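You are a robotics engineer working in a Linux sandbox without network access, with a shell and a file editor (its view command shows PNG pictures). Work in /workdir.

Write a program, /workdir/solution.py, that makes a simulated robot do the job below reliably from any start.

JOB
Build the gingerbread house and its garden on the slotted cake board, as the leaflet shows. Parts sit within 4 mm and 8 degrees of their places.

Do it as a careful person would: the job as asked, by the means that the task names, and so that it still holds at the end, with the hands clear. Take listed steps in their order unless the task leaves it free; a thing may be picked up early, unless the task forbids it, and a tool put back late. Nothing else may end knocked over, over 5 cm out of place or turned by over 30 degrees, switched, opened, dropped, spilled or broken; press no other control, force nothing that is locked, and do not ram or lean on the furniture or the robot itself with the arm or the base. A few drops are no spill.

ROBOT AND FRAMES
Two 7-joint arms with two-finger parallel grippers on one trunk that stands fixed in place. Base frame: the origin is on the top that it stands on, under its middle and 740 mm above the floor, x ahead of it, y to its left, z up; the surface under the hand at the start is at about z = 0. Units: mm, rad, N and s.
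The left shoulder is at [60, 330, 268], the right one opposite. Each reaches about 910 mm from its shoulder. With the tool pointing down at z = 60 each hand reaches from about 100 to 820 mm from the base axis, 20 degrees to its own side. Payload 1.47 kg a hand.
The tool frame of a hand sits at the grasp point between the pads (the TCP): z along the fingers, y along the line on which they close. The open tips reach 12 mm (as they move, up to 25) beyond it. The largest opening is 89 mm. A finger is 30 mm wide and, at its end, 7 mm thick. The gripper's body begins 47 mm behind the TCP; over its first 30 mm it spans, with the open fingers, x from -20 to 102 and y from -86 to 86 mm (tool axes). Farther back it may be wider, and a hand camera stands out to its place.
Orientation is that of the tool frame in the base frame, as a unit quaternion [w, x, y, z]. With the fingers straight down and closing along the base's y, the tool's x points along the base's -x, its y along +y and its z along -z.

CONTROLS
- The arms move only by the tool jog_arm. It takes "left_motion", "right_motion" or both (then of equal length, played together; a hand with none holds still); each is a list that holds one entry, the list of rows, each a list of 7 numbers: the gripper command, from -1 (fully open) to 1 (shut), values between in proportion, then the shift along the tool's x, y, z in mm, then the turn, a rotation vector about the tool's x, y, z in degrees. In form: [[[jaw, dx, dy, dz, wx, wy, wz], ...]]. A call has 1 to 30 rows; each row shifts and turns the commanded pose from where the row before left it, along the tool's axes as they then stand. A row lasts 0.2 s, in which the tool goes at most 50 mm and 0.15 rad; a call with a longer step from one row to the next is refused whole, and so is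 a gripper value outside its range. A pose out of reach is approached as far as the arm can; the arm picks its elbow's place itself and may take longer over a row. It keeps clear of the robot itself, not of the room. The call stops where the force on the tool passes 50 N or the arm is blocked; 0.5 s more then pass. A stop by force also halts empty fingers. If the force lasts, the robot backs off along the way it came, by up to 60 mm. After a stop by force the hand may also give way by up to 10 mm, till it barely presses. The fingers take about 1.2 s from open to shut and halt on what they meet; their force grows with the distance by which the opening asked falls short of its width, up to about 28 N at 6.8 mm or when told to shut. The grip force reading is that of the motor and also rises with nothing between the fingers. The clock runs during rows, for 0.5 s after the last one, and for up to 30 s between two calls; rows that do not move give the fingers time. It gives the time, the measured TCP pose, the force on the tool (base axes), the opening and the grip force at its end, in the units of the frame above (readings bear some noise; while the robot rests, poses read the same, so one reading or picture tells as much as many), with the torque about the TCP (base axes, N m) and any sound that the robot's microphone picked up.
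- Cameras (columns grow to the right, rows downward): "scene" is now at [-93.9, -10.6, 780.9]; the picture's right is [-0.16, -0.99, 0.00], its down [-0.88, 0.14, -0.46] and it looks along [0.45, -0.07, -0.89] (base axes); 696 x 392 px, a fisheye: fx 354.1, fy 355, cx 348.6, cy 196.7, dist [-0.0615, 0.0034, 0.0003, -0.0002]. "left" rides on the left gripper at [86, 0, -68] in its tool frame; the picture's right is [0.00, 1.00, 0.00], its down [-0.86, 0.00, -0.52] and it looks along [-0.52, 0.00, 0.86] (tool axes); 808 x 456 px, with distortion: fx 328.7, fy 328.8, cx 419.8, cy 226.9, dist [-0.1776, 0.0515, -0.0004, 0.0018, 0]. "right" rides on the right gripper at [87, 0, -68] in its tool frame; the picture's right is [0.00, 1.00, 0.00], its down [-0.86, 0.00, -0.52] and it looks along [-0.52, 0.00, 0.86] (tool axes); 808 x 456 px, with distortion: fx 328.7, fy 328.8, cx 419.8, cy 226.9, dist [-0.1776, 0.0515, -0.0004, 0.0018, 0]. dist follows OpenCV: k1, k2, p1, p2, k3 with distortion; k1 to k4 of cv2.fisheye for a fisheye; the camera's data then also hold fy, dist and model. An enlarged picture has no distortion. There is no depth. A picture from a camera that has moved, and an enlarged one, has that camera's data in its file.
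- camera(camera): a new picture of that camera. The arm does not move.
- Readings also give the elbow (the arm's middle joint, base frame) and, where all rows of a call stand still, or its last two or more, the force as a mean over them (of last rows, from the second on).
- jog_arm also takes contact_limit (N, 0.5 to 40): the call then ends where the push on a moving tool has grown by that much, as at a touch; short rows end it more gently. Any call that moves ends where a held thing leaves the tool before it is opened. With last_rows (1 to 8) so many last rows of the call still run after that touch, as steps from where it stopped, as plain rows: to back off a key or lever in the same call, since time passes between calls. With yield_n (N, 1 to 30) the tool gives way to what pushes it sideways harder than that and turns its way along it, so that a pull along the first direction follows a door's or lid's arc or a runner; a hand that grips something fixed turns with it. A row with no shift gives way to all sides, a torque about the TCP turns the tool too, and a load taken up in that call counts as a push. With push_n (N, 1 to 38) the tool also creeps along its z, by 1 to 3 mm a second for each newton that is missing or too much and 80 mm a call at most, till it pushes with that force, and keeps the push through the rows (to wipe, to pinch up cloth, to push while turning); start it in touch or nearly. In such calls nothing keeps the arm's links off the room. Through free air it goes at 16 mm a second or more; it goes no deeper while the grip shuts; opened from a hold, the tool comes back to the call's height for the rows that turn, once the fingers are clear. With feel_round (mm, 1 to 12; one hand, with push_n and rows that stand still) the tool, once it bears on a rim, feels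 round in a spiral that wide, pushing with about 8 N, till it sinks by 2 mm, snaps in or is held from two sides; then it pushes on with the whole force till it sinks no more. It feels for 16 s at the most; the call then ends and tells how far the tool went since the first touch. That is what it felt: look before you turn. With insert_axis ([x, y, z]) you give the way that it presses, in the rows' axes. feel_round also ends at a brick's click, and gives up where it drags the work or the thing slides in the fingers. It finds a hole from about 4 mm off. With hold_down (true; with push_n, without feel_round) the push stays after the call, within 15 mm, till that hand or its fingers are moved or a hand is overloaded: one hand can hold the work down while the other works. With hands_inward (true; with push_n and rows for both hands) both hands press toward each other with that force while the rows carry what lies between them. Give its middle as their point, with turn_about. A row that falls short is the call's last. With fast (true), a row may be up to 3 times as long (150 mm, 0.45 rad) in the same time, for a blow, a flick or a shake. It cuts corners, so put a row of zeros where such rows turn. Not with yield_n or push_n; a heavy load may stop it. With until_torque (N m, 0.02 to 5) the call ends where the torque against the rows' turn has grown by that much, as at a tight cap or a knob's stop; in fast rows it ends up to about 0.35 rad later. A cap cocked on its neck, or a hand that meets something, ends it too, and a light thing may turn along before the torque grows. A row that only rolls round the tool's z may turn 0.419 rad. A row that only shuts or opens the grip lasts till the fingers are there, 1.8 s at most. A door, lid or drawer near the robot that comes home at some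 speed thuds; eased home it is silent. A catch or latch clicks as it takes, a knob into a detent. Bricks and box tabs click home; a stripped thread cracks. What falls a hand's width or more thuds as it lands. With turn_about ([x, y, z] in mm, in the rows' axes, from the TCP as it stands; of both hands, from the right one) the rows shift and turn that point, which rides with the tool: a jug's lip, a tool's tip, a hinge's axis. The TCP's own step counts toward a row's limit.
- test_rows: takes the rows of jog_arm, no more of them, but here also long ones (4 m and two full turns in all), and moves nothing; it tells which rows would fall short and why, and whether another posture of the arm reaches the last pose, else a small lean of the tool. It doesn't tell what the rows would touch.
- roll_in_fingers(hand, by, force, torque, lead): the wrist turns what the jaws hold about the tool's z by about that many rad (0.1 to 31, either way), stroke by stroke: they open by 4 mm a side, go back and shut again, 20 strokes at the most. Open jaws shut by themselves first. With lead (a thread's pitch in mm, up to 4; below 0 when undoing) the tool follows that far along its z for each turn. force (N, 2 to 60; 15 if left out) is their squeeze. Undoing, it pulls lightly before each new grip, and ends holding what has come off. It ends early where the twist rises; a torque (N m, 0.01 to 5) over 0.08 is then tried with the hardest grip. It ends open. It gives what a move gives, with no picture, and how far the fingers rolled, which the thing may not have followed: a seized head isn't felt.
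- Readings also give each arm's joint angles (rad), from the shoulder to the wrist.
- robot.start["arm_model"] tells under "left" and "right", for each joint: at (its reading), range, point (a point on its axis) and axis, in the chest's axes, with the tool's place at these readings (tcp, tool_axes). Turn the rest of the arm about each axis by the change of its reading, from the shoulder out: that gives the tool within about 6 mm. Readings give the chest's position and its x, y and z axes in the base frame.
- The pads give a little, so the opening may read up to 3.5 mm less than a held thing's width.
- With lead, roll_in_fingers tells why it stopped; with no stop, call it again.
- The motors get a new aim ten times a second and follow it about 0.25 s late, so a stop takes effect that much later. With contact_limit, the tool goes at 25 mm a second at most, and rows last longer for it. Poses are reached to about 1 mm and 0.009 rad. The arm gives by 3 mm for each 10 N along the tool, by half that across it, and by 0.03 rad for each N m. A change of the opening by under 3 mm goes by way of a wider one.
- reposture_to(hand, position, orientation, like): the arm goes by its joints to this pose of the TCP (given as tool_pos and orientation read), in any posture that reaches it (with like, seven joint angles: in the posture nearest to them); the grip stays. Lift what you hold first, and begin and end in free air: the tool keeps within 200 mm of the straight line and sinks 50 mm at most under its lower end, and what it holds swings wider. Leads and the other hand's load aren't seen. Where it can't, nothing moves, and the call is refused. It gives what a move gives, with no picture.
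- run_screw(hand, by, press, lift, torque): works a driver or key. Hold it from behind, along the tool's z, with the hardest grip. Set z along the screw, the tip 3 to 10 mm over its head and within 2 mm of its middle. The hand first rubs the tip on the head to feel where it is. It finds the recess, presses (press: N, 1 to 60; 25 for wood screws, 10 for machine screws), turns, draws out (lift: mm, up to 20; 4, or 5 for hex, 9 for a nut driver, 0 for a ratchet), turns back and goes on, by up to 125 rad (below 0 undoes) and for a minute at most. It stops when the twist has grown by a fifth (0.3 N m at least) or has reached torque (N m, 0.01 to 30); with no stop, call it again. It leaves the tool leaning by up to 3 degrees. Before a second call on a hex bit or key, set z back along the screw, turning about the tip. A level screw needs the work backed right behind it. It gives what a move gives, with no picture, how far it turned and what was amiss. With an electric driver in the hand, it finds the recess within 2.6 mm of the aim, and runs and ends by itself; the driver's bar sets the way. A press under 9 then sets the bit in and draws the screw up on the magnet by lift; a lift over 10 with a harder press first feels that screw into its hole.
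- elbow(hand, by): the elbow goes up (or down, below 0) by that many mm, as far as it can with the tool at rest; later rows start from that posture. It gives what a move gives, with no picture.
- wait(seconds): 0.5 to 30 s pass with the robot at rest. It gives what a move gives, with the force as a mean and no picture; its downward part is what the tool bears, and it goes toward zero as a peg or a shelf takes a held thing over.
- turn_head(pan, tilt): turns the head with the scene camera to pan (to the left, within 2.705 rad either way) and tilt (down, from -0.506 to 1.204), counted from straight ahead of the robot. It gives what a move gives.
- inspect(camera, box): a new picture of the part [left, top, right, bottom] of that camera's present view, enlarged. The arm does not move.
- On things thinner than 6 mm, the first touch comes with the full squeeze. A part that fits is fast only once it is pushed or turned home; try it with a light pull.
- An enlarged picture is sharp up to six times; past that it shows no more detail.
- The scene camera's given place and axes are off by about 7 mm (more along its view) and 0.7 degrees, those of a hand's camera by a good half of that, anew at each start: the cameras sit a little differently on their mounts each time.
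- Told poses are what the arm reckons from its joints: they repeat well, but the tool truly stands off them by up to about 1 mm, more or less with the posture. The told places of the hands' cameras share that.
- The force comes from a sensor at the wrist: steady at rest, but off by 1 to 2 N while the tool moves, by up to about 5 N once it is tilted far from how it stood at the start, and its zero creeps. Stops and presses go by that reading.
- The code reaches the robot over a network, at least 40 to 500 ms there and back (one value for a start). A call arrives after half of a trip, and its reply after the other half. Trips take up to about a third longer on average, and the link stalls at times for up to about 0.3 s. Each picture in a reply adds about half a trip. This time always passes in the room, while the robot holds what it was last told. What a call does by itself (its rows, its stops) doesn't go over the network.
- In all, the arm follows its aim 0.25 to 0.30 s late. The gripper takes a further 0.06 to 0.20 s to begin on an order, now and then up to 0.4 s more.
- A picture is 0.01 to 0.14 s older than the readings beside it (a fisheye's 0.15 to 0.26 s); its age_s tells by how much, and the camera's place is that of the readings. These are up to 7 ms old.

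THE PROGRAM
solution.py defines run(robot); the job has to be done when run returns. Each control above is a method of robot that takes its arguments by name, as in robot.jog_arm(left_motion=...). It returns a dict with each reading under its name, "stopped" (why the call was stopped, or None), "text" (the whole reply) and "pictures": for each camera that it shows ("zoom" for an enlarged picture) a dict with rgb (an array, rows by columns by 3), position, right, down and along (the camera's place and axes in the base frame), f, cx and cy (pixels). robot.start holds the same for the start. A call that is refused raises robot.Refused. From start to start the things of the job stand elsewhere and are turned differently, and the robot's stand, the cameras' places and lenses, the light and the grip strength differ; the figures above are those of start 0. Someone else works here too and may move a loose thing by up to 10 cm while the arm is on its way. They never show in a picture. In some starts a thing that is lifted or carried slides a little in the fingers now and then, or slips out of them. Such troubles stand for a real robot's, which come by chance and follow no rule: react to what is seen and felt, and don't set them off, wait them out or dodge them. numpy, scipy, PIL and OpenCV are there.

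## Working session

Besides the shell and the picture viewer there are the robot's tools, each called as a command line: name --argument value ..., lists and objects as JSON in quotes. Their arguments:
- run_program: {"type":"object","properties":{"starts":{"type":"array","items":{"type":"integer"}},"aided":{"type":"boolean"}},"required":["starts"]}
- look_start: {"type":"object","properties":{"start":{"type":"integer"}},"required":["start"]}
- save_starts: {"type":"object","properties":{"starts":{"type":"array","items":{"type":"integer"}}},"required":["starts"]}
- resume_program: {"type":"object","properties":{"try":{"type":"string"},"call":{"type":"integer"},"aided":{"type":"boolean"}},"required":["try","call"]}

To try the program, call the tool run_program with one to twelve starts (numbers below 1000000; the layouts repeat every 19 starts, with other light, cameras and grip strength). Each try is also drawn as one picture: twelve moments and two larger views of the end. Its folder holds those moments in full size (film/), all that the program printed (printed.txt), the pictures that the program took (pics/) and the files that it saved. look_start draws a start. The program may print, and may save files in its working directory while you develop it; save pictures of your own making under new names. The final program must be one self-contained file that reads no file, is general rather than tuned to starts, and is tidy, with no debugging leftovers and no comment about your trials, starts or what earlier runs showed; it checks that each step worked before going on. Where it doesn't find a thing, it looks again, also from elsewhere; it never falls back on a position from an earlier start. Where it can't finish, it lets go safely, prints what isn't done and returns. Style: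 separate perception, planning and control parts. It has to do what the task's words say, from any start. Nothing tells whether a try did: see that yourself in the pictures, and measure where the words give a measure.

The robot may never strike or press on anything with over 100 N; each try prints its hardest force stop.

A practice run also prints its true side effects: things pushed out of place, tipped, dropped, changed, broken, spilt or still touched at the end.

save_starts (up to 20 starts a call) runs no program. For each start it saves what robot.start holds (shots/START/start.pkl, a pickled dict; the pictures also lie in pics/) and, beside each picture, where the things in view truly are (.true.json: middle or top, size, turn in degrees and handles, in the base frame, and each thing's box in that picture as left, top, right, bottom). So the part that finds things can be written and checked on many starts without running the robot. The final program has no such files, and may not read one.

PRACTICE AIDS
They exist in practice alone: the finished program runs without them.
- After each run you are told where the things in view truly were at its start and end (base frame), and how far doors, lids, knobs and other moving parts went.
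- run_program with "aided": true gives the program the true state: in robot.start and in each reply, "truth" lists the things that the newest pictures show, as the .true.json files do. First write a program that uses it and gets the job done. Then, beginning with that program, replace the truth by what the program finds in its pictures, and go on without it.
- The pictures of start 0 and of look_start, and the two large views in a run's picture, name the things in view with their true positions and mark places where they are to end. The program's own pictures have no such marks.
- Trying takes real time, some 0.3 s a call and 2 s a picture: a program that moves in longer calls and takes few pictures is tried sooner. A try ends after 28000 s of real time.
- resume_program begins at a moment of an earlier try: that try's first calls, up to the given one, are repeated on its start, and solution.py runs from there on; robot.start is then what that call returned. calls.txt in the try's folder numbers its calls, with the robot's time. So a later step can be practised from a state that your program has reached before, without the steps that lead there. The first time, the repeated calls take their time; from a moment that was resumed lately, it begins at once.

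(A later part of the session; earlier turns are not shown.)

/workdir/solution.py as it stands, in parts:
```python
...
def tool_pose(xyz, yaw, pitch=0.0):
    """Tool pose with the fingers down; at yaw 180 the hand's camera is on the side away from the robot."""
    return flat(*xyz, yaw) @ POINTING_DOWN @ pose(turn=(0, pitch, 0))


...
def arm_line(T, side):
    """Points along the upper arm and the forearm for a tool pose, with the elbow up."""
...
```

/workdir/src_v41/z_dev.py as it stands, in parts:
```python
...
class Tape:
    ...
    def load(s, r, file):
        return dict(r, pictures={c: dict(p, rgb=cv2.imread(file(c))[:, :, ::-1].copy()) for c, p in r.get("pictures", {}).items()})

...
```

```bash
cd /workdir; cat src/z_dev.py; python3 - <<'E'
import pickle,glob
import numpy as np
p=sorted(glob.glob('shots/*/start.pkl'))[0]
s=pickle.load(open(p,'rb'))
for k,v in s['arm_model'].items():
    print(k,v)
E
```

```text
# ---- development only ----
import pickle, time as _time, traceback, os, glob, json
np.set_printoptions(precision=2, suppress=True, linewidth=250)
LOG = []
TAPE = None
REPLAY = None


def note(*a, loud=False):
    s = " ".join(f"{x:.2f}" if isinstance(x, (float, np.floating)) else str(x) for x in a)
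    LOG.append(s)
    if loud or REPLAY is True: print(s)


def STEPS_DONE(b): return sum(p.step is not None for p in b.scene.parts)


def slim(v):
    return dict(number=v.number, camera=v.camera, pose=v.pose.copy(), call=v.call)


SNAPS = []


def checkpoint(b, tag, views):
    sc = b.scene
    SNAPS.append(dict(tag=tag, line=len(LOG), calls=len(TAPE.tape), board=sc.board.pose.copy(), leaflet=sc.leaflet.pose.copy(), trays={k: t.pose.copy() for k, t in sc.trays.items()},
                      parts=[(p.name, p.pose.copy()) for p in sc.parts], views=[slim(v) for v in views], casts=dict(b.eyes.casts)))


def report(b, tag, part, before, views):
    t = ""
    same = [x for x in TAPE.truth.values() for x in x if x["name"].endswith(part.name)]
    if same:
        x = min(same, key=lambda x: np.linalg.norm(np.array(x["centre"]) - part.middle))
        t = f"truth-est {np.round(np.array(x['centre']) - part.middle, 1)} yaw {wrap(x['yaw'] - yaw_of(part.pose), 90):.1f} tilt {x['tilt']}"
    note(f"{tag}#{len(SNAPS)}", twist_of(inverse(before) @ part.pose), "agree", [(round(float(agreement([e])), 2), e.expected) for e in b.scene.last], t)
    checkpoint(b, tag + " " + part.name, views)


class Tape:
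    def __init__(s, robot, old=None, upto=0):
        s.robot, s.tape, s.shots, s.truth, s.old, s.upto = robot, [], 0, {}, old, upto
        if old:
            s.oldtape = pickle.load(open(old + "/tape.pkl", "rb"))["tape"]
            s.files = [f for f in sorted(glob.glob(old + "/pics/*.png"), key=lambda f: int(os.path.basename(f).split("_")[0])) if "/000_" not in f]
            s.start = s.load(s.oldtape[0][2], lambda c: old + f"/pics/000_{c}.png")
            s.Refused = getattr(robot, "Refused", ValueError)
        else:
            s.start, s.Refused = robot.start, robot.Refused
        s.keep("start", {}, s.start)

    def load(s, r, file):
        return dict(r, pictures={c: dict(p, rgb=cv2.imread(file(c))[:, :, ::-1].copy()) for c, p in r.get("pictures", {}).items()})

    def keep(s, name, kw, r):
        s.tape.append((name, kw, dict({k: v for k, v in r.items() if k != "pictures"}, pictures={c: {k: v for k, v in p.items() if k != "rgb"} for c, p in r.get("pictures", {}).items()})))
        if r.get("pictures") and r.get("truth") is not None:
            s.truth = {k: v for k, v in s.truth.items() if k > len(s.tape) - 3}
            s.truth[len(s.tape)] = r["truth"]
        for l in r.get("text", "").split("\n"):
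            if "heard" in l: note("HEARD", l, "call", len(s.tape) - 1)

    def __getattr__(s, name):
        def call(**kw):
            if s.old and len(s.tape) <= s.upto:
                if len(s.tape) >= len(s.oldtape): raise SystemExit("tape ended")
                n, _, r = s.oldtape[len(s.tape)]
                if n != name: raise SystemExit(f"tape differs at {len(s.tape)}: {n} vs {name}")
                r = s.load(r, lambda c: s.files[s.shots])
            else:
                r = getattr(s.robot, name)(**kw)
            s.shots += len(r.get("pictures", {}))
            s.keep(name, kw, r)
            return r
        return call


_run = run


def run(robot, old=None, upto=0):
    global TAPE
    TAPE = Tape(robot, old or RESUME[0], upto or RESUME[1])
    t = _time.process_time()
    try:
        _run(TAPE)
    except Exception:
        note(traceback.format_exc()[-900:], loud=True)
    finally:
        note("cpu", _time.process_time() - t, "calls", len(TAPE.tape), "shots", TAPE.shots)
        if robot is not None:
            open("log.txt", "w").write("\n".join(LOG) + "\n")
            pickle.dump(dict(tape=TAPE.tape, snaps=SNAPS), open("tape.pkl", "wb"))


RESUME = (None, 0)
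left {'at': [1.07739, -0.58102, -0.4297, 2.19423, -0.23126, 1.48807, -2.41082], 'range': [[-3.05433, 3.05433], [-2.02458, 2.05949], [-3.05433, 3.05433], [-0.05236, 3.15905], [-3.05433, 3.05433], [-1.65806, 3.10669], [-3.05433, 3.05433]], 'point': [[60.0, 330.0, 0.0], [60.0, 330.0, 0.0], [-16.2, 471.7, 244.9], [22.0, 446.9, 271.1], [292.6, 228.0, 317.9], [292.6, 228.0, 317.9], [349.1, 177.3, 220.9]], 'axis': [[0.0, 0.0, -1.0], [0.8807, 0.4736, 0.0], [0.26, -0.4835, -0.8359], [0.6357, 0.7373, -0.2287], [-0.7419, 0.6654, 0.0829], [0.6677, 0.7445, -0.0003], [0.0004, 0.0, 1.0]], 'slides': [False, False, False, False, False, False, False], 'tcp': [349.1, 177.3, 71.1], 'tool_axes': [[-1.0, 0.0004, 0.0004], [0.0004, 1.0, 0.0], [-0.0004, 0.0, -1.0]]}
right {'at': [0.72745, -0.13352, -0.22881, 2.1026, -0.03299, 1.16937, -2.62881], 'range': [[-3.05433, 3.05433], [-2.02458, 2.05949], [-3.05433, 3.05433], [-0.05236, 3.15905], [-3.05433, 3.05433], [-1.65806, 3.10669], [-3.05433, 3.05433]], 'point': [[60.0, -330.0, 0.0], [60.0, -330.0, 0.0], [30.9, -355.9, 290.4], [76.6, -331.1, 297.2], [378.9, -163.6, 234.6], [378.9, -163.6, 234.6], [445.1, -126.3, 137.6]], 'axis': [[0.0, 0.0, 1.0], [-0.6649, 0.7469, 0.0], [-0.0994, -0.0885, 0.9911], [-0.4797, 0.8769, 0.0302], [0.8018, 0.4521, -0.3909], [-0.4912, 0.871, -0.0002], [-0.0001, -0.0003, -1.0]], 'slides': [False, False, False, False, False, False, False], 'tcp': [445.1, -126.4, -12.2], 'tool_axes': [[-1.0, -0.0007, 0.0001], [-0.0007, 1.0, -0.0003], [-0.0001, -0.0003, -1.0]]}
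```

```bash
cd /workdir; cat > t28.py <<'E'
import glob,re,sys,numpy as np
rows=[]
for pre in sys.argv[1:]:
  for f in sorted(glob.glob(f'runs/{pre}*/log.txt')):
    step=None;prev={}
    for l in open(f):
        if l.startswith('====='): step=l[6:].rsplit(' ',1)[0]
        m=re.match(r'travel (\w+) \[(.*?)\] (\S+) miss \[(.*?)\] (\S+) stretch (\S+) elbow \[(.*?)\] \[(.*?)\]',l)
        if m:
            j=np.array(m[8].split(),float); miss=np.linalg.norm(np.array(m[4].split(),float))
            rows.append((abs(j[2]),f[5:-8],step,m[1],m[2],m[3],round(miss,1),j,prev.get(m[1]),m[7]))
            prev[m[1]]=j
        m=re.match(r'straighten (\w+) \[(.*?)\] \[(.*?)\]',l)
        if m: prev[m[1]]=np.array(m[3].split(),float)[:3]
print(len(rows))
rows.sort(key=lambda r:-r[0])
for r in rows[:45]: print(*r[1:])
print(np.histogram([r[0] for r in rows],[0,.7,.9,1.1,1.3,1.5,2,3.2]))
print('j0',np.histogram([abs(r[7][0]) for r in rows],[0,1,1.5,2,2.3,2.6,3.2]))
E
python3 t28.py 033 041 043
```

```text
2228
041_start230 window gable left 423.01 204.34 301.77 270.00 0.6 [ 2.43  0.53 -2.42] [ 2.52  0.11 -2.35] -3.0, 230.0, 541.0
041_start230 side wall left 472.93 252.53 301.77 270.00 0.2 [ 2.33  0.32 -2.39] [ 2.4   0.33 -2.23] 47.8, 266.0, 557.8
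041_start230 None left 582.9  233.   328.05 180.00 0.9 [ 2.52  0.11 -2.35] [ 2.37 -0.02 -2.22] 85.1, 302.0, 563.0
041_start230 side wall left 465.86 197.6  301.77 270.00 0.7 [ 2.38  0.35 -2.32] [ 2.31  0.1  -2.2 ] 38.0, 256.1, 555.1
041_start230 side wall left 465.86 149.77 301.77 270.00 0.7 [ 2.4   0.33 -2.23] [ 2.38  0.35 -2.32] 40.9, 256.0, 556.1
041_start230 None left 533.   209.67 251.77 270.00 0.8 [ 2.37 -0.02 -2.22] [ 3.   -0.75 -2.11] 115.9, 326.0, 560.1
041_start230 door gable left 515.79 203.26 301.77 270.00 0.9 [ 2.31  0.1  -2.2 ] [ 2.43  0.53 -2.42] 92.1, 302.1, 562.9
041_start234 None right  537.9  -213.    328.05 -180.00 1.4 [ 2.3   0.39 -2.18] [ 2.    0.38 -1.94] 35.1, -238.0, 550.0
041_start250 window gable left 452.26 189.17 301.77 270.00 0.4 [ 2.09  0.58 -2.15] [ 1.98  0.16 -1.81] 30.2, 189.0, 529.1
041_start230 heart left 519.28 197.72 263.27 270.00 1.5 [ 2.29  0.06 -2.14] [ 2.33  0.32 -2.39] 100.1, 308.0, 562.0
041_start230 None left 546.43 -26.21 157.   95.00 1.1 [ 3.   -0.75 -2.11] None 284.0, 316.0, 463.9
043_start243 None right  552.9  -204.    328.05 -180.00 0.4 [ 2.24  0.34 -2.09] [ 1.9   0.36 -1.83] 50.9, -245.1, 552.9
041_start250 side wall left 498.09 241.27 301.77 270.00 0.6 [ 1.95  0.34 -2.04] [ 1.95  0.36 -1.83] 74.9, 242.0, 552.2
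041_start232 peppermint stick left 555.73 296.01  82.45 92.78 0.7 [ 2.17 -0.62 -2.02] [ 0.89 -0.41 -0.66] 206.1, 458.9, 493.0
041_start232 tree foot left 492.84 193.46 263.27 270.00 0.6 [ 2.11  0.29 -2.02] [ 2.81 -0.39 -1.99] 69.3, 251.9, 554.9
041_start232 peppermint stick left 443.79  -2.   177.6  178.58 0.4 [ 2.81 -0.39 -1.99] [ 2.17 -0.62 -2.02] 198.0, 326.0, 531.9
043_start244 None right  558.9  -186.    328.05 -180.00 0.6 [ 2.17  0.31 -1.99] [ 1.83  0.36 -1.72] 61.1, -247.0, 553.9
043_start241 yellow gumdrop left 492.67 207.27 263.27 270.00 0.4 [ 1.95  0.39 -1.95] [ 1.06  0.8  -0.77] 71.0, 225.1, 545.8
041_start234 None right  488.   -189.67  251.77 -270.00 0.2 [ 2.    0.38 -1.94] [ 1.29  0.51 -0.73] 66.9, -226.8, 546.9
041_start236 None right  594.9  -306.    328.05 -180.00 0.3 [ 1.9   0.2  -1.94] [ 1.35  0.29 -1.49] 93.1, -276.0, 559.3
041_start250 side wall left 499.43 190.27 301.77 270.00 0.4 [ 1.95  0.36 -1.94] [ 1.49  0.31 -1.49] 72.9, 231.9, 549.1
041_start234 window gable right  499.04 -185.03  263.27 -270.00 1.2 [ 1.97  0.33 -1.9 ] [ 2.3   0.39 -2.18] 75.0, -237.0, 549.9
041_start250 side wall left 499.43 138.28 301.77 270.00 0.8 [ 1.95  0.36 -1.83] [ 1.95  0.36 -1.94] 73.9, 228.0, 547.0
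043_start243 None right  503.   -180.67  251.77 -270.00 1.0 [ 1.9   0.36 -1.83] [ 1.23  0.57 -0.69] 79.1, -229.0, 547.0
043_start243 window gable right  508.08 -184.17  263.27 -270.00 1.0 [ 1.89  0.32 -1.82] [ 2.24  0.34 -2.09] 84.1, -239.1, 549.9
041_start250 None left 591.9  212.   328.05 180.00 1.0 [ 1.98  0.16 -1.81] [ 1.5   0.32 -1.46] 92.9, 278.9, 559.1
043_start244 window gable right  514.38 -180.07  263.27 -270.00 0.6 [ 1.79  0.34 -1.73] [ 2.17  0.31 -1.99] 91.0, -232.3, 548.0
043_start244 None right  509.   -162.67  251.77 -270.00 1.3 [ 1.83  0.36 -1.72] [ 1.21  0.61 -0.66] 86.1, -223.0, 545.0
033_start222 tree foot left 518.24 123.07 103.95 87.59 0.9 [ 2.21 -0.99 -1.7 ] [ 1.19 -0.21 -1.08] 250.9, 497.8, 422.9
043_start245 heart left 475.17 254.88 108.5  89.93 1.2 [ 1.85 -0.38 -1.65] [ 0.9  -0.48 -0.49] 140.9, 424.1, 537.9
043_start245 heart left 475.24 254.01  85.91 90.35 356.8 [ 3.06 -1.17 -1.62] [ 3.06 -1.21 -1.6 ] 334.0, 297.8, 381.0
041_start236 window gable right  535.07 -286.44  263.27 -270.00 0.6 [ 1.47  0.26 -1.61] [ 1.9   0.2  -1.94] 120.0, -262.0, 551.9
043_start245 heart left  500.54 -146.36   93.62 92.25 85.5 [ 3.06 -1.21 -1.6 ] [ 1.85 -0.38 -1.65] 337.9, 300.0, 370.9
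041_start236 None right  545.   -282.67  251.77 -270.00 0.5 [ 1.35  0.29 -1.49] [ 1.08  0.48 -0.69] 129.9, -256.0, 548.0
041_start250 door gable left 545.25 190.38 301.77 270.00 0.2 [ 1.49  0.31 -1.49] [ 2.09  0.58 -2.15] 120.1, 240.9, 545.8
043_start269 purple gumdrop left 381.41 186.99  57.27 45.00 0.8 [ 1.82 -0.31 -1.48] [ 1.28 -0.15 -0.89] 131.9, 399.9, 547.9
041_start250 None left 542.   188.67 251.77 270.00 1.4 [ 1.5   0.32 -1.46] [ 1.09  0.64 -0.61] 118.9, 237.2, 545.0
043_start257 window gable right  579.14 -221.05  263.27 -270.00 0.6 [ 1.24  0.58 -1.45] [ 1.4   0.38 -1.43] 163.0, -189.9, 510.2
043_start257 None right  633.9  -240.    328.05 -180.00 0.7 [ 1.4   0.38 -1.43] [ 1.22  0.59 -1.41] 130.9, -225.0, 536.7
043_start239 side wall right  537.83 -195.58  263.27 -270.00 0.2 [ 1.51  0.17 -1.42] [ 1.37  0.31 -0.85] 115.1, -276.0, 555.9
043_start257 None right  584.   -216.67  251.77 -270.00 0.5 [ 1.22  0.59 -1.41] [ 1.04  0.75 -0.71] 167.1, -189.1, 507.0
043_start241 fence left 488.4  349.69 100.3  269.48 0.8 [ 1.31  0.34 -1.37] [ 0.92  0.89 -0.41] 136.9, 240.8, 541.2
041_start250 heart left 548.75 190.42 263.27 270.00 0.7 [ 1.39  0.26 -1.33] [ 1.95  0.34 -2.04] 125.9, 254.0, 547.9
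033_start223 purple gumdrop left 568.59 215.38 333.99 270.00 1.5 [ 1.2   0.32 -1.29] [ 1.    1.01 -0.71] 144.9, 250.1, 542.1
043_start269 tree foot left 484.54 346.44 124.04 270.15 1.6 [ 1.39  0.14 -1.29] [ 0.98  0.78 -0.33] 119.8, 284.9, 556.0
(array([2014,  109,   49,   13,   10,   18,   15]), array([0. , 0.7, 0.9, 1.1, 1.3, 1.5, 2. , 3.2]))
j0 (array([2013,  174,   19,    9,    9,    4]), array([0. , 1. , 1.5, 2. , 2.3, 2.6, 3.2]))
```

```bash
cd /workdir; python3 t20.py 043 placed
```

```text
(no output)
```

```bash
cd /workdir; cat > t29.py <<'E'
import glob,re,sys,pickle,numpy as np
from scipy.spatial.transform import Rotation as R
s=pickle.load(open(sorted(glob.glob('shots/*/start.pkl'))[0],'rb'))
def fk(side,q):
    m=s['arm_model'][side]; T=np.eye(4)
    for a,p,ax,x in zip(m['at'],m['point'],m['axis'],q):
        J=np.eye(4); J[:3,:3]=R.from_rotvec(np.array(ax)*(x-a)).as_matrix(); J[:3,3]=p-J[:3,:3]@p; T=T@J
    E=np.eye(4); E[:3,:3]=np.array(m['tool_axes']).T; E[:3,3]=m['tcp']
    T=T@E; T[2,3]+=268; return T
out=[]
for pre in sys.argv[1:]:
  for f in sorted(glob.glob(f'runs/{pre}*/log.txt')):
    for l in open(f):
        m=re.match(r'straighten (\w+) \[(.*?)\] \[(.*?)\]',l)
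        if m:
            a,b=(np.array(m[k].split(),float) for k in (2,3))
            Ts=[fk(m[1],q) for q in np.linspace(a,b,21)]
            d=np.array([T[:3,3]-Ts[0][:3,3] for T in Ts])
            ang=max(R.from_matrix(T[:3,:3]@Ts[0][:3,:3].T).magnitude() for T in Ts)
            out.append((abs(a[2]),f[5:-8],m[1],a[:3],b[:3],d.min(0).round(),d.max(0).round(),round(np.degrees(ang)),l.split()[-2]))
out.sort(key=lambda r:-r[0])
print(len(out))
for r in out[:25]+out[-5:]: print(*r[1:])
E
python3 t29.py 033 041 043; grep -h "leaflet" runs/043_start245/log.txt | head; grep -n "def leaflet\|LEAFLET" -A6 src/b_kit.py | head -40
```

```text
33
041_start230 left [ 2.29  0.06 -2.14] [ 0.45 -0.03 -0.28] [  0.   0. -16.] [3. 1. 0.] 2 4.00
041_start232 left [ 2.11  0.29 -2.02] [ 0.27 -0.12 -0.07] [ -6.   0. -68.] [1. 8. 2.] 10 3.10
043_start241 left [ 1.95  0.39 -1.95] [ 0.1  -0.12  0.06] [-10.  -2. -82.] [ 2. 10.  4.] 13 3.10
041_start234 right [ 1.97  0.33 -1.9 ] [ 0.33 -0.09 -0.11] [ -8.  -8. -69.] [0. 1. 0.] 10 3.00
043_start243 right [ 1.89  0.32 -1.82] [ 0.37 -0.07 -0.15] [ -6.  -6. -59.] [0. 5. 3.] 9 2.80
043_start244 right [ 1.79  0.34 -1.73] [ 0.65 -0.04 -0.42] [ -4.  -6. -48.] [1. 5. 2.] 7 2.70
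041_start236 right [ 1.47  0.26 -1.61] [ 0.07  0.   -0.08] [ -3.  -3. -38.] [1. 3. 1.] 5 2.80
043_start257 right [ 1.24  0.58 -1.45] [ 0.13  0.16 -0.02] [ -9. -17. -63.] [0. 2. 0.] 10 2.40
043_start239 right [ 1.51  0.17 -1.42] [0.09 0.04 0.09] [ -2.  -0. -23.] [0. 7. 0.] 3 3.50
041_start250 left [ 1.39  0.26 -1.33] [0.02 0.07 0.16] [ -2.   0. -31.] [1. 5. 2.] 4 2.60
043_start245 left [ 1.93 -0.8  -1.22] [ 0.86 -0.19 -0.43] [-10.  -2.   0.] [ 0. 14. 61.] 6 2.20
041_start229 left [ 1.39  0.13 -1.19] [0.07 0.05 0.18] [ -1.   0. -14.] [0. 4. 0.] 2 2.40
033_start214 left [ 1.34  0.15 -1.13] [0.07 0.07 0.2 ] [ -1.   0. -16.] [0. 3. 0.] 2 2.60
041_start250 right [ 1.22  0.15 -1.13] [0.01 0.07 0.15] [ -0.  -0. -13.] [2. 3. 3.] 2 2.40
033_start222 left [ 1.4  -0.31 -1.12] [ 0.4  -0.12 -0.22] [-2. -1.  0.] [ 0.  2. 20.] 2 2.00
043_start269 left [ 1.19  0.14 -1.06] [0.01 0.07 0.17] [ -1.   0. -12.] [0. 5. 0.] 2 2.30
033_start224 left [ 1.25 -0.15 -1.05] [ 0.29 -0.08 -0.14] [ 0. -1.  0.] [ 1.  0. 10.] 1 2.00
033_start219 right [ 1.01  0.28 -1.02] [-0.1   0.16  0.23] [ -2.  -3. -23.] [0. 0. 0.] 3 2.30
043_start245 left [ 1.51 -0.34 -1.01] [ 0.62 -0.17 -0.22] [0. 0. 0.] [ 2.  4. 17.] 2 2.00
043_start244 left [ 1.15 -0.11 -0.97] [ 0.45 -0.06 -0.3 ] [-0. -0. -2.] [0. 0. 3.] 1 1.70
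033_start223 right [ 0.93  0.19 -0.95] [-0.14  0.12  0.2 ] [ -1.  -2. -14.] [1. 0. 0.] 2 2.20
043_start244 right [ 1.18 -0.06 -0.95] [ 0.63 -0.04 -0.41] [-2.  0. -0.] [0. 0. 1.] 0 1.90
043_start240 right [ 1.16  0.21 -0.94] [0.12 0.13 0.2 ] [ -2.  -1. -15.] [0. 2. 1.] 2 2.20
041_start228 left [ 1.08 -0.22 -0.93] [ 0.3  -0.12 -0.21] [-1. -2. -1.] [0. 0. 8.] 1 1.70
033_start217 right [ 0.86  0.01 -0.88] [ 0.86  0.   -0.88] [0. 0. 0.] [0. 0. 3.] 1 1.90
033_start214 right [ 0.91  0.02 -0.84] [ 0.58  0.02 -0.51] [-0. -2. -2.] [0. 0. 0.] 1 2.30
041_start237 left [ 1.11 -0.13 -0.82] [ 0.53 -0.09 -0.26] [-2. -5. -0.] [0. 0. 3.] 0 1.90
033_start216 left [ 0.97  0.18 -0.8 ] [0.07 0.14 0.17] [ -1.   0. -13.] [0. 1. 0.] 2 2.30
041_start233 left [ 1.04  0.09 -0.8 ] [0.07 0.07 0.2 ] [ 0.  0. -6.] [2. 3. 0.] 1 2.90
043_start246 right [ 0.88 -0.01 -0.78] [ 0.89 -0.   -0.78] [0. 0. 0.] [2. 5. 1.] 0 1.80
leaflet (array([185., -50.]), np.float64(0.0))
leaflet (array([184.81, -50.54]), np.float64(0.0))
101:def leaflet_shape():
102-    """The leaflet on its stand; it faces along x."""
103-    sheet = pose((92, 0, 0), (0, -25, 0))
104-    return ([block(185, 424, 0, 4, "paper", spacing=10)]
105-            + [block(4, 424, z, z + 30, "paper", at=sheet, spacing=10) for z in range(0, 300, 30)])
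106-
107-
```

View /workdir/v/s.png

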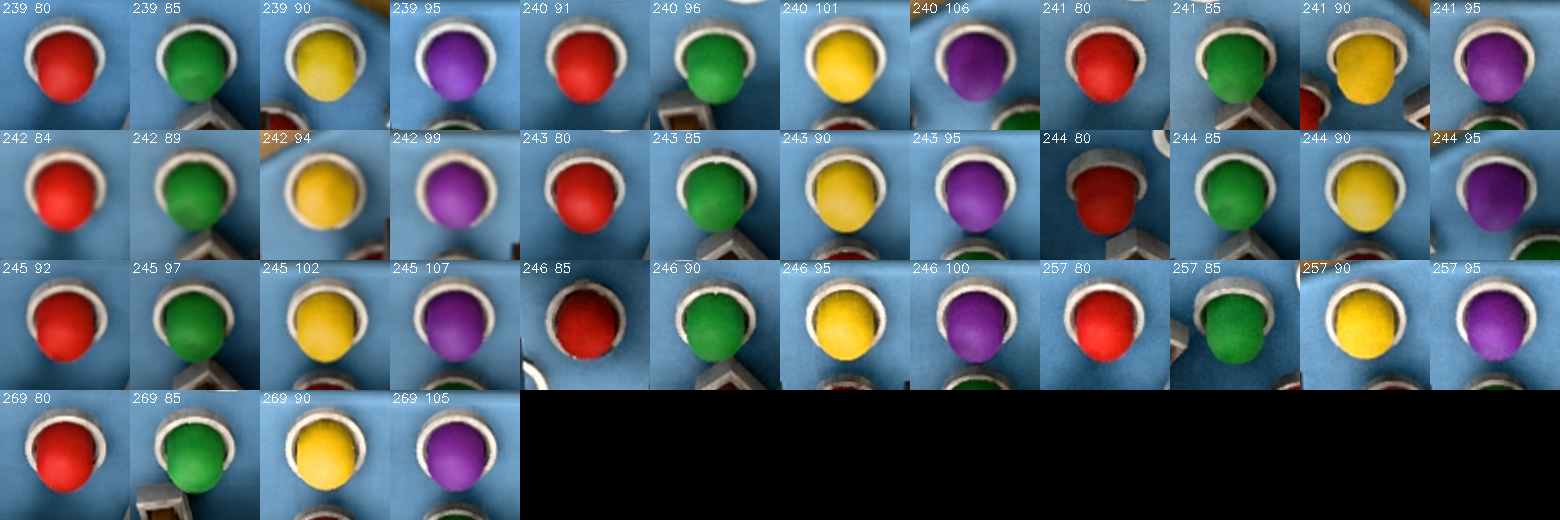

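```bash
cd /workdir; cp -r src src_v43; cat > t30.py <<'E'
import glob,re,sys,numpy as np
import solution as S
for pre in sys.argv[1:]:
  for f in sorted(glob.glob(f'runs/{pre}*/log.txt')):
    for l in open(f):
        m=re.match(r'travel (\w+) \[(.*?)\] (\S+) miss \[(.*?)\] (\S+) stretch (\S+) elbow \[(.*?)\] \[(.*?)\]',l)
        if m:
            j=np.array(m[8].split(),float); p=np.array(m[2].split(),float)
            if abs(j[2])>0.9 and p[2]<240:
                T=S.tool_pose((p[0],p[1],260),float(m[3]))
                print(f[5:-8],m[1],p,j,m[6],round(S.arm_line(T,m[1])[:,0].min()))
E
python3 t30.py 026 033 041 043; for r in 043_start246:door.gable 043_start245:tree.top 043_start240:red.gumdrop; do echo "#### $r"; awk -v pat="${r#*:}" '/^=====/{on=($0~pat)} on' runs/${r%:*}/log.txt | grep -v "^fits\|^aside\|guess\|other\|^candidate\|^settle" | cut -c1-170; done
```

```text
033_start212 right [ 529.33 -341.48  123.7 ] [ 0.9   0.23 -0.95] 406.66 54
033_start212 left [529.92 359.47 100.3 ] [ 0.9   0.31 -0.98] 402.73 55
033_start219 right [ 528.29 -359.7   123.7 ] [ 0.99  0.29 -1.09] 406.42 54
033_start219 left [530.13 188.86 102.06] [ 1.33  0.64 -0.98] 470.46 60
033_start222 left [443.12 339.37 124.68] [ 1.19 -0.21 -1.08] 325.55 -31
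033_start222 left [518.24 123.07 103.95] [ 2.21 -0.99 -1.7 ] 412.64 60
033_start222 left [488.17 349.4  100.3 ] [ 0.93  0.11 -0.97] 361.42 14
033_start223 right [ 531.5  -391.92  123.7 ] [ 0.82  0.28 -0.99] 412.54 60
033_start223 left [555.86 470.74  79.6 ] [ 0.58  0.55 -0.93] 443.34 60
033_start225 left [480.56 359.02 100.3 ] [ 1.14  0.13 -1.21] 354.54 7
041_start230 left [546.43 -26.21 157.  ] [ 3.   -0.75 -2.11] 535.02 60
041_start230 left [480.02 358.71 100.3 ] [ 0.98  0.08 -1.05] 354.00 6
041_start232 left [555.73 296.01  82.45] [ 2.17 -0.62 -2.02] 425.36 60
041_start232 left [443.79  -2.   177.6 ] [ 2.81 -0.39 -1.99] 459.01 60
043_start239 left [530.25 359.32 100.3 ] [ 0.83  0.3  -0.92] 403.05 55
043_start241 left [488.4  349.69 100.3 ] [ 1.31  0.34 -1.37] 361.65 14
043_start241 left [566.63 205.78  84.47] [ 1.12  0.61 -1.01] 445.17 60
043_start241 left [296.4  379.66  80.81] [ 0.69 -0.64 -0.99] 220.70 -159
043_start242 left [529.73 188.6  102.06] [ 1.48  0.82 -1.17] 469.71 60
043_start244 right [ 476.48 -328.56  123.7 ] [ 0.99 -0.04 -0.99] 355.64 2
043_start244 left [480.89 359.22 100.3 ] [ 1.02  0.09 -1.09] 354.88 7
043_start245 left [475.17 254.88 108.5 ] [ 1.85 -0.38 -1.65] 356.80 8
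043_start245 left [ 500.54 -146.36   93.62] [ 3.06 -1.21 -1.6 ] 577.43 60
043_start245 left [475.24 254.01  85.91] [ 3.06 -1.17 -1.62] 352.02 8
043_start245 left [368.24 398.65  79.68] [ 0.69 -0.39 -0.98] 246.88 -93
043_start269 left [484.54 346.44 124.04] [ 1.39  0.14 -1.29] 365.85 10
043_start269 left [529.51 358.84 100.3 ] [ 1.07  0.46 -1.18] 402.28 55
043_start269 left [722.78 511.18  80.36] [ 0.22  1.1  -0.94] 598.70 60
043_start269 left [381.41 186.99  57.27] [ 1.82 -0.31 -1.48] 278.17 -51
#### 043_start246:door.gable
===== door gable 101.70
plan right grip [-0.   0.  92.2  0.  -0.   0. ] open 25.00 cost 1.04
travel left [528.04 165.34 301.77] 270.00 miss [0.06 0.26 0.23] 0.19 stretch 484.94 elbow [112.9, 318.0, 561.0] [0.   0.01 0.23] None
travel right [ 425.69 -347.68  168.  ] -267.00 miss [ 0.11 -0.12  0.4 ] 0.26 stretch 325.24 elbow [31.0, -387.0, 558.9] [ 0.6  -0.34 -0.63] None
pre#6 [ 0.16  1.25 -0.12  0.16  0.09 -0.07] agree [(0.96, 161)] truth-est [ 1.4 -0.5 -0.4] yaw 0.1 tilt 0
down None [-0.89 -0.08  0.12] [ 0.2 -0.2  0.6]
pre#7 [-0.11 -0.27  0.21 -0.02  0.01  0.02] agree [(0.94, 142)] truth-est [ 1.2 -0.4 -0.6] yaw 0.0 tilt 0
grip 7.00 7.50 0.00 0.00 [ 0.1 -0.3  0.2]
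grip 6.92 7.20 0.00 0.00 [ 0.3 -0.3  0.3]
grip 6.85 7.20 0.90 0.10 [ 0.5 -0.2  0.5]
grip 6.77 6.80 1.90 1.70 [ 0.6 -0.1  0.3]
travel right [528.03 -30.85 141.11] -89.61 miss [0.27 0.05 0.59] 0.32 stretch 494.29 elbow [171.1, -213.9, 519.2] [ 0.94  0.41 -0.42] None
held#8 [ 0.04 -1.35 -0.81 -0.43 -0.27 -0.24] agree [(0.96, 91), (0.91, 307), (0.92, 110)] truth-est [ 0.8 -0.9 -0.5] yaw 0.1 tilt 1
lower None [0.23 0.22 0.59] [ 0.1 -0.1 -0.1] w 6.80
RETRY it slipped out
travel right [ 581.43 -251.31  328.05] -180.00 miss [ 0.27  0.21 -0.35] 0.01 stretch 461.98 elbow [89.0, -345.0, 563.9] [ 0.86 -0.11 -0.65] None
travel left [581.43 188.69 328.05] 180.00 miss [ 0.17 -0.69 -0.15] 0.19 stretch 474.56 elbow [98.1, 315.1, 563.0] [ 0.05 -0.04  0.25] None
stock#10 [-0.27 -0.18  0.96 -0.27  0.03  0.01] agree [(0.85, 240), (0.85, 301)] truth-est [ 0.8 -1.  -0.9] yaw 0.6 tilt 0
plan right grip [-0.   0.  92.2  0.  -0.   0. ] open 25.00 cost 0.67
travel left [528.04 165.7  301.77] 270.00 miss [-0.24  0.4   0.53] 0.33 stretch 484.88 elbow [110.8, 317.9, 560.9] [0.02 0.   0.22] None
travel right [528.73 -31.18 176.34] -89.56 miss [ 0.47 -0.52  0.56] 0.46 stretch 505.24 elbow [162.9, -221.0, 525.1] [ 0.97  0.36 -0.47] None
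pre#11 [-0.16  0.18 -0.08  0.23  0.07 -0.02] agree [(0.97, 164)] truth-est [ 0.8 -1.1 -0.8] yaw 0.6 tilt 0
down None [-0.31  0.23 -0.86] [ 0.2 -0.1  0.3]
pre#12 [ 0.14  0.03 -0.17 -0.01 -0.01  0.02] agree [(0.97, 142)] truth-est [ 0.8 -0.9 -0.6] yaw 0.6 tilt 0
grip 7.00 7.50 0.00 0.00 [ 0.4 -0.3  0.3]
grip 6.92 7.50 0.10 0.10 [0.3 0.1 0.4]
grip 6.85 7.20 0.50 0.10 [ 0.2 -0.2  0.3]
grip 6.77 6.80 2.20 2.00 [ 0.6 -0.1  0.4]
travel right [528.03 -31.08 139.91] -89.61 miss [0.27 0.08 0.19] 0.31 stretch 493.88 elbow [169.2, -211.0, 518.0] [ 0.97  0.41 -0.46] None
held#13 [ 0.38  0.36 -0.96  0.64 -0.06 -0.27] agree [(0.96, 90), (0.92, 307), (0.94, 64)] truth-est [ 1.3 -0.6 -0.7] yaw -0.3 tilt 0
lower None [ 0.3  -0.4   0.17] [ 0.3 -0.3 -0.3] w 6.80
held#14 [-0.41 -0.27 -0.25 -0.22  0.01 -0.01] agree [(0.93, 93), (0.88, 239), (0.94, 94)] truth-est [ 0.9 -0.5  0.1] yaw -0.3 tilt 0
placed#15 [ 0.12 -0.16  0.58 -0.14  0.01  0.04] agree [(0.95, 165), (0.9, 296), (0.93, 158)] truth-est [ 1.  -0.5 -0.8] yaw -0.4 tilt 0
#### 043_start245:tree.top
===== tree top 645.00
plan left grip [-0.   0.  79.2  0.  -0.   0. ] open 25.00 cost 5.43
travel right [ 443.92 -383.06  301.77] -270.00 miss [-0.12 -0.24 -0.17] 0.11 stretch 426.50 elbow [33.9, -324.1, 565.2] [-0.27 -0.27 -0.01] None
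travel left [339.75 154.84 141.3 ] 89.91 miss [-0.15  0.16 -0.1 ] 0.34 stretch 281.11 elbow [37.9, 393.0, 558.0] [ 0.94 -0.38 -0.38] None
pre#63 [-0.14 -0.81  0.02 -0.38  0.12  0.06] agree [(0.88, 115)] truth-est [-0.3  0.2 -0.2] yaw 0.0 tilt 0
down None [0.16 0.03 0.87] [-0.3  0.3  0.1]
pre#64 [-0.51 -0.04  0.06  0.03  0.01 -0.01] agree [(0.86, 118)] truth-est [-0.4  0.7 -0.3] yaw 0.0 tilt 0
grip 7.00 7.50 0.20 0.10 [-0.3  0.3  0. ]
grip 6.92 7.50 0.00 0.10 [-0.2  0.5  0.2]
grip 6.85 7.20 0.00 0.10 [-0.4  0.4  0.2]
grip 6.77 6.90 1.70 1.80 [-0.4  0.4  0.1]
travel left [ 443.17 -186.2   179.86] 182.46 miss [-0.17  0.3  -0.66] 0.21 stretch 587.86 elbow [172.8, 143.1, 470.1] [ 1.08  0.65 -0.21] None
held#65 [ 1.25  0.29  0.66  0.34 -0.93 -0.13] agree [(0.94, 57), (0.64, 82), (0.78, 17)] truth-est [ 0.2  0.3 -0.4] yaw -0.1 tilt 1
lower None [0.22 0.3  0.31] [-0.4  0.1  0.3] w 6.90
RETRY it slipped out
travel left [504.7  142.46 328.05] 180.00 miss [ 0.5  -1.06 -0.25] 0.43 stretch 432.19 elbow [64.9, 363.9, 564.1] [ 0.97 -0.24 -0.46] None
travel right [ 504.7  -297.54  328.05] -180.00 miss [ 0.5   0.64 -0.35] 0.31 stretch 397.88 elbow [4.0, -328.0, 560.1] [ 0.01 -0.36  0.06] None
stock#67 [ 0.11  0.38 -0.78  0.19 -0.26 -0.55] agree [(0.78, 88), (0.79, 81)] truth-est [-0.2  0.1 -0. ] yaw 1.0 tilt 0
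plan left grip [-0.   0.  79.2  0.  -0.   0. ] open 25.00 cost 10.29
travel right [ 443.92 -383.06  301.77] -270.00 miss [0.48 0.06 0.23] 0.34 stretch 426.50 elbow [34.7, -324.1, 565.1] [-0.27 -0.27 -0.01] None
travel left [ 444.5 -185.5  161.1] 181.96 miss [ 1.1 -0.6  1.6] 0.18 stretch 583.27 elbow [175.1, 139.1, 464.9] [ 1.08  0.67 -0.23] None
pre#68 [-0.14 -0.42  0.05 -0.42  0.12  0.71] agree [(0.95, 73)] truth-est [-0.3 -0.  -0. ] yaw 0.3 tilt 0
down None [-0.44  0.21 -0.25] [0.  0.5 0.4]
pre#69 [ 0.16 -0.18  0.11 -0.01  0.02  0.  ] agree [(0.95, 67)] truth-est [-0.1 -0.2 -0.2] yaw 0.3 tilt 0
grip 7.00 8.10 0.00 0.00 [-0.1  0.6  0.4]
grip 6.92 7.20 0.10 0.00 [-0.2  0.5  0.2]
grip 6.85 7.20 0.40 1.40 [-0.4  0.5  0.4]
grip 6.77 6.90 2.60 2.10 [-0.1  0.7  0.4]
travel left [ 443.5  -186.19  179.18] 182.46 miss [ 0.3   0.49 -0.68] 0.07 stretch 587.86 elbow [173.2, 142.1, 469.1] [ 1.08  0.65 -0.22] None
held#70 [ 0.18  0.2   0.49  0.33 -0.28 -0.09] agree [(0.93, 54), (0.66, 84), (0.81, 21)] truth-est [ 0.1  0.2 -0. ] yaw 0.6 tilt 0
lower None [ 0.36  0.01 -0.03] [-0.1  0.5  0. ] w 6.90
held#71 [-0.04 -0.07 -0.76  0.    0.53  0.07] agree [(0.92, 42), (0.67, 30), (0.93, 96)] truth-est [-0.1  0.3 -0.5] yaw 0.5 tilt 1
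placed#72 [-0.31  0.25 -0.12 -0.03 -0.28  0.16] agree [(0.95, 74), (0.74, 81), (0.93, 112)] truth-est [ 0.6  0.5 -0.1] yaw 0.4 tilt 0
===== tree top 743.70
plan left grip [-0.   0.  79.2  0.  -0.   0. ] open 25.00 cost 5.50
travel left [340.23 255.08 141.3 ] 89.79 miss [-1.93 -0.38 -0.5 ] 0.60 stretch 245.56 elbow [-12.1, 438.1, 536.1] [ 0.78 -0.6  -0.53] None
travel right [ 470.55 -165.84  301.77] -270.00 miss [0.05 0.14 0.43] 0.24 stretch 439.02 elbow [55.0, -314.1, 564.9] [-0.07 -0.19  0.3 ] None
pre#73 [-0.39 -0.25 -0.   -0.07  0.05  0.  ] agree [(0.9, 118)] truth-est [-0.4  0.3 -0.2] yaw 0.2 tilt 0
down None [-0.98 -0.85 -0.8 ] [0.  0.5 0.3]
pre#74 [-0.19  0.36  0.06  0.04  0.01 -0.01] agree [(0.79, 120)] truth-est [-0.1  0.5 -0.3] yaw 0.2 tilt 0
grip 7.00 7.50 0.10 0.20 [-0.1  0.3  0. ]
grip 6.92 7.50 0.00 0.00 [-0.3  0.6  0. ]
grip 6.85 7.20 0.10 0.00 [-0.4  0.5  0. ]
grip 6.77 6.90 1.30 1.30 [-0.2  0.3 -0.1]
grip 6.69 6.90 3.20 2.70 [-0.3  0.5  0. ]
travel left [469.92  30.94 179.22] 182.59 miss [ 0.38 -0.54 -0.92] 0.46 stretch 458.44 elbow [136.0, 259.9, 546.9] [ 0.89  0.18 -0.27] None
held#75 [ 0.42  0.01  0.07  0.15 -0.03  0.4 ] agree [(0.94, 56), (0.89, 73), (0.97, 134)] truth-est [ 0.  -0.2 -0. ] yaw -0.1 tilt 1
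lower None [ 0.83  0.63 -0.05] [0.  0.7 0.3] w 6.90
held#76 [-0.08  0.37 -0.11  0.2  -0.06 -0.18] agree [(0.92, 44), (0.88, 27), (0.9, 73)] truth-est [-0.1 -0.1 -0.4] yaw -0.4 tilt 0
placed#77 [-0.53 -0.51 -0.19 -0.16 -0.24 -0.18] agree [(0.95, 73), (0.93, 55), (0.94, 126)] truth-est [-0.1 -0.3  0.2] yaw -0.4 tilt 0
#### 043_start240:red.gumdrop
===== red gumdrop 645.20
plan left grip [-2.14  0.   30.28  0.   -5.    0.  ] open 35.50 cost 5.43
travel right [ 613.   -152.69  301.77] -270.00 miss [-0.4   0.79 -0.07] 0.30 stretch 558.50 elbow [195.2, -300.1, 532.1] [ 0.22  0.3  -0.  ] None
travel left [577.29 518.53  80.31] 195.00 miss [-0.29 -0.23  0.09] 0.09 stretch 500.56 elbow [234.1, 399.9, 499.1] [-0.4   0.5   0.06] None
pre#76 [ 0. -0.  0. -0.  0. -0.] agree [(0.04, 46)] 
RETRY it is not where it was
travel right [ 600.99 -147.51  328.05] -180.00 miss [ 0.01 -0.29 -0.95] 0.25 stretch 501.62 elbow [127.9, -306.0, 557.0] [0.25 0.07 0.12] None
travel left [600.99 292.49 328.05] 180.00 miss [-0.59  0.51 -0.35] 0.52 stretch 473.45 elbow [99.8, 324.0, 563.1] [-0.18 -0.04  0.26] None
gumdrop red gumdrop [622. 495.] 0.90 2.00
  standing 0.95 [(0.93, 48), (0.29, 1), (0.91, 40)]
sized red gumdrop [622.4  497.85  10.02] [0. 0. 1.] [193, 194, 195]
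plan left grip [-2.14  0.   30.28  0.   -5.    0.  ] open 35.50 cost 6.12
travel left [622.4  500.    80.29] 270.00 miss [0.3  0.3  0.31] 0.16 stretch 521.66 elbow [254.9, 390.0, 485.1] [-0.29  0.58 -0.04] None
pre#78 [-0.51 -0.36 -0.01  0.    0.    0.  ] agree [(0.92, 46)] 
down None [-0.03 -0.01  0.12] [0.8 0.1 0.4]
pre#79 [-0.24  0.01  0.03 -0.    0.   -0.  ] agree [(0.92, 46)] 
grip 16.55 16.80 1.80 1.80 [0.6 0.2 0.3]
RETRY it did not come along
travel right [ 530.99 -227.51  328.05] -180.00 miss [-0.19 -0.39  0.55] 0.23 stretch 426.95 elbow [41.1, -331.0, 565.1] [ 0.2  -0.24  0.04] None
travel left [530.99 372.49 328.05] 180.00 miss [ 0.11 -0.59 -0.15] 0.12 stretch 418.32 elbow [32.0, 315.9, 564.1] [-0.25 -0.28  0.13] None
gumdrop red gumdrop [625. 510.] 0.98 2.00
  standing 0.49 [(0.3, 48), (0.33, 0), (0.7, 40)]
sized red gumdrop [627.28 514.89   9.04] [ 0.13  0.99 -0.03] [204, 205, 206]
righting [627.27 514.8    0.  ] [  inf   inf  7.7   6.92  6.61  6.78  7.04 11.42  7.86]
plan left grip [12.29  0.   30.79  0.   30.    0.  ] open 35.80 cost 7.86
travel right [639.07 -14.27 301.77] -270.00 miss [ 0.33 -0.23 -0.27] 0.24 stretch 617.65 elbow [256.1, -250.1, 477.0] [0.36 0.61 0.1 ] None
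travel left [628.52 524.1   78.35] 82.36 miss [-0.52  0.4   0.65] 0.24 stretch 594.17 elbow [282.1, 460.1, 418.1] [-0.55  0.86  0.09] None
pre#82 [ 0.47 -0.89 -0.02  0.04 -0.01 -0.15] agree [(0.93, 52)] 
down None [ 0.68 -0.34  0.73] [0.  0.  0.5]
pre#83 [-0.06  0.46 -0.01 -0.    0.    0.  ] agree [(0.93, 52)] 
grip 16.80 17.20 0.30 1.00 [ 0.6 -0.2 -0.1]
grip 16.68 16.80 0.00 0.10 [ 0.5 -0.2  0.1]
grip 16.56 16.80 1.30 1.90 [ 0.3 -0.1  0.6]
grip 16.45 16.80 1.30 1.10 [ 0.5 -0.1  0.7]
grip 16.33 16.80 1.30 1.80 [ 0.1 -0.4  1.1]
grip 16.21 16.80 0.80 0.60 [0.2 0.3 0.7]
grip 16.09 16.80 1.80 2.10 [0. 0. 1.]
travel left [627.27 525.74  59.01] 270.00 miss [-0.37  0.06 -0.61] 0.22 stretch 585.62 elbow [305.0, 425.9, 408.0] [-0.31  0.91 -0.34] None
BOARD SLID [-0.32 -3.19  0.    0.    0.    0.3 ]
held#84 [-1.14  0.58  0.69  0.05  0.89 -0.19] agree [(0.78, 26), (0.85, 20), (0.62, 31)] 
lower None [-0.28  0.76  0.62] [ 0.3 -0.1  0.1] w 16.80
held#85 [-0.35 -0.16  0.36 -0.01  1.01 -0.1 ] agree [(0.72, 26), (0.85, 20), (0.89, 32)] 
travel right [ 530.54 -230.69  328.05] -180.00 miss [-0.34  0.59  0.45] 0.13 stretch 425.99 elbow [39.0, -331.0, 565.1] [ 0.18 -0.25  0.05] None
travel left [530.54 369.31 328.05] 180.00 miss [ 0.06 -0.21  0.85] 0.34 stretch 417.72 elbow [28.1, 344.0, 564.0] [ 0.12 -0.29 -0.19] None
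BOARD SLID [ 0.56  3.02  0.    0.    0.   -0.3 ]
gumdrop red gumdrop [622. 510.] 0.94 2.00
  standing 0.96 [(0.93, 48), (0.33, 0), (0.91, 40)]
sized red gumdrop [623.62 513.5   10.06] [0. 0. 1.] [218, 219, 220]
plan left grip [-2.14  0.   30.28  0.   -5.    0.  ] open 35.50 cost 5.44
travel right [ 613.22 -152.87  301.77] -270.00 miss [-0.12  0.17  0.53] 0.19 stretch 558.66 elbow [196.1, -303.0, 531.0] [0.18 0.31 0.05] None
travel left [625.47 514.57  80.33] 210.00 miss [ 0.23 -0.57  0.57] 0.31 stretch 544.08 elbow [278.9, 361.0, 467.0] [-0.06  0.67 -0.34] None
pre#87 [-0.61 -0.41 -0.03  0.   -0.   -0.  ] agree [(0.85, 46)] 
down None [0.41 0.27 0.3 ] [0.4 0.1 0.4]
pre#88 [-0.43  0.07 -0.06 -0.   -0.   -0.  ] agree [(0.79, 46)] truth-est [-0.3 -0.3  0. ] yaw 27.0 tilt 0
grip 16.55 17.20 1.90 1.20 [ 0.3 -0.1  0.6]
grip 16.44 17.20 2.00 1.80 [0.5 0.1 0.2]
travel left [615.4   44.3   99.93] 192.70 miss [-0.2  -0.3   0.47] 0.13 stretch 571.50 elbow [261.9, 219.2, 455.9] [ 0.52  0.71 -0.09] None
held#89 [ 0.42 -0.21  0.15 -0.02 -0.18 -0.  ] agree [(0.58, 18), (0.8, 14), (0.33, 0)] truth-est [ 0.   0.4 -0. ] yaw 27.4 tilt 0
lower None [-0.14  0.39  0.41] [0.5 0.  0.3] w 17.20
held#90 [-0.33  0.03  0.16  0.    0.72  0.  ] agree [(0.79, 13), (0.33, 0), (0.33, 0)] truth-est [-0.4 -0.2 -0.2] yaw 27.4 tilt 0
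  standing 0.93 [(0.9, 33), (0.33, 0), (0.87, 33)]
placed#91 [ 0.3  -0.29  0.06  0.    0.    0.  ] agree [(0.9, 33), (0.33, 0), (0.87, 33)] truth-est [ 0.1 -0.  -0.1] yaw 27.3 tilt 0
```

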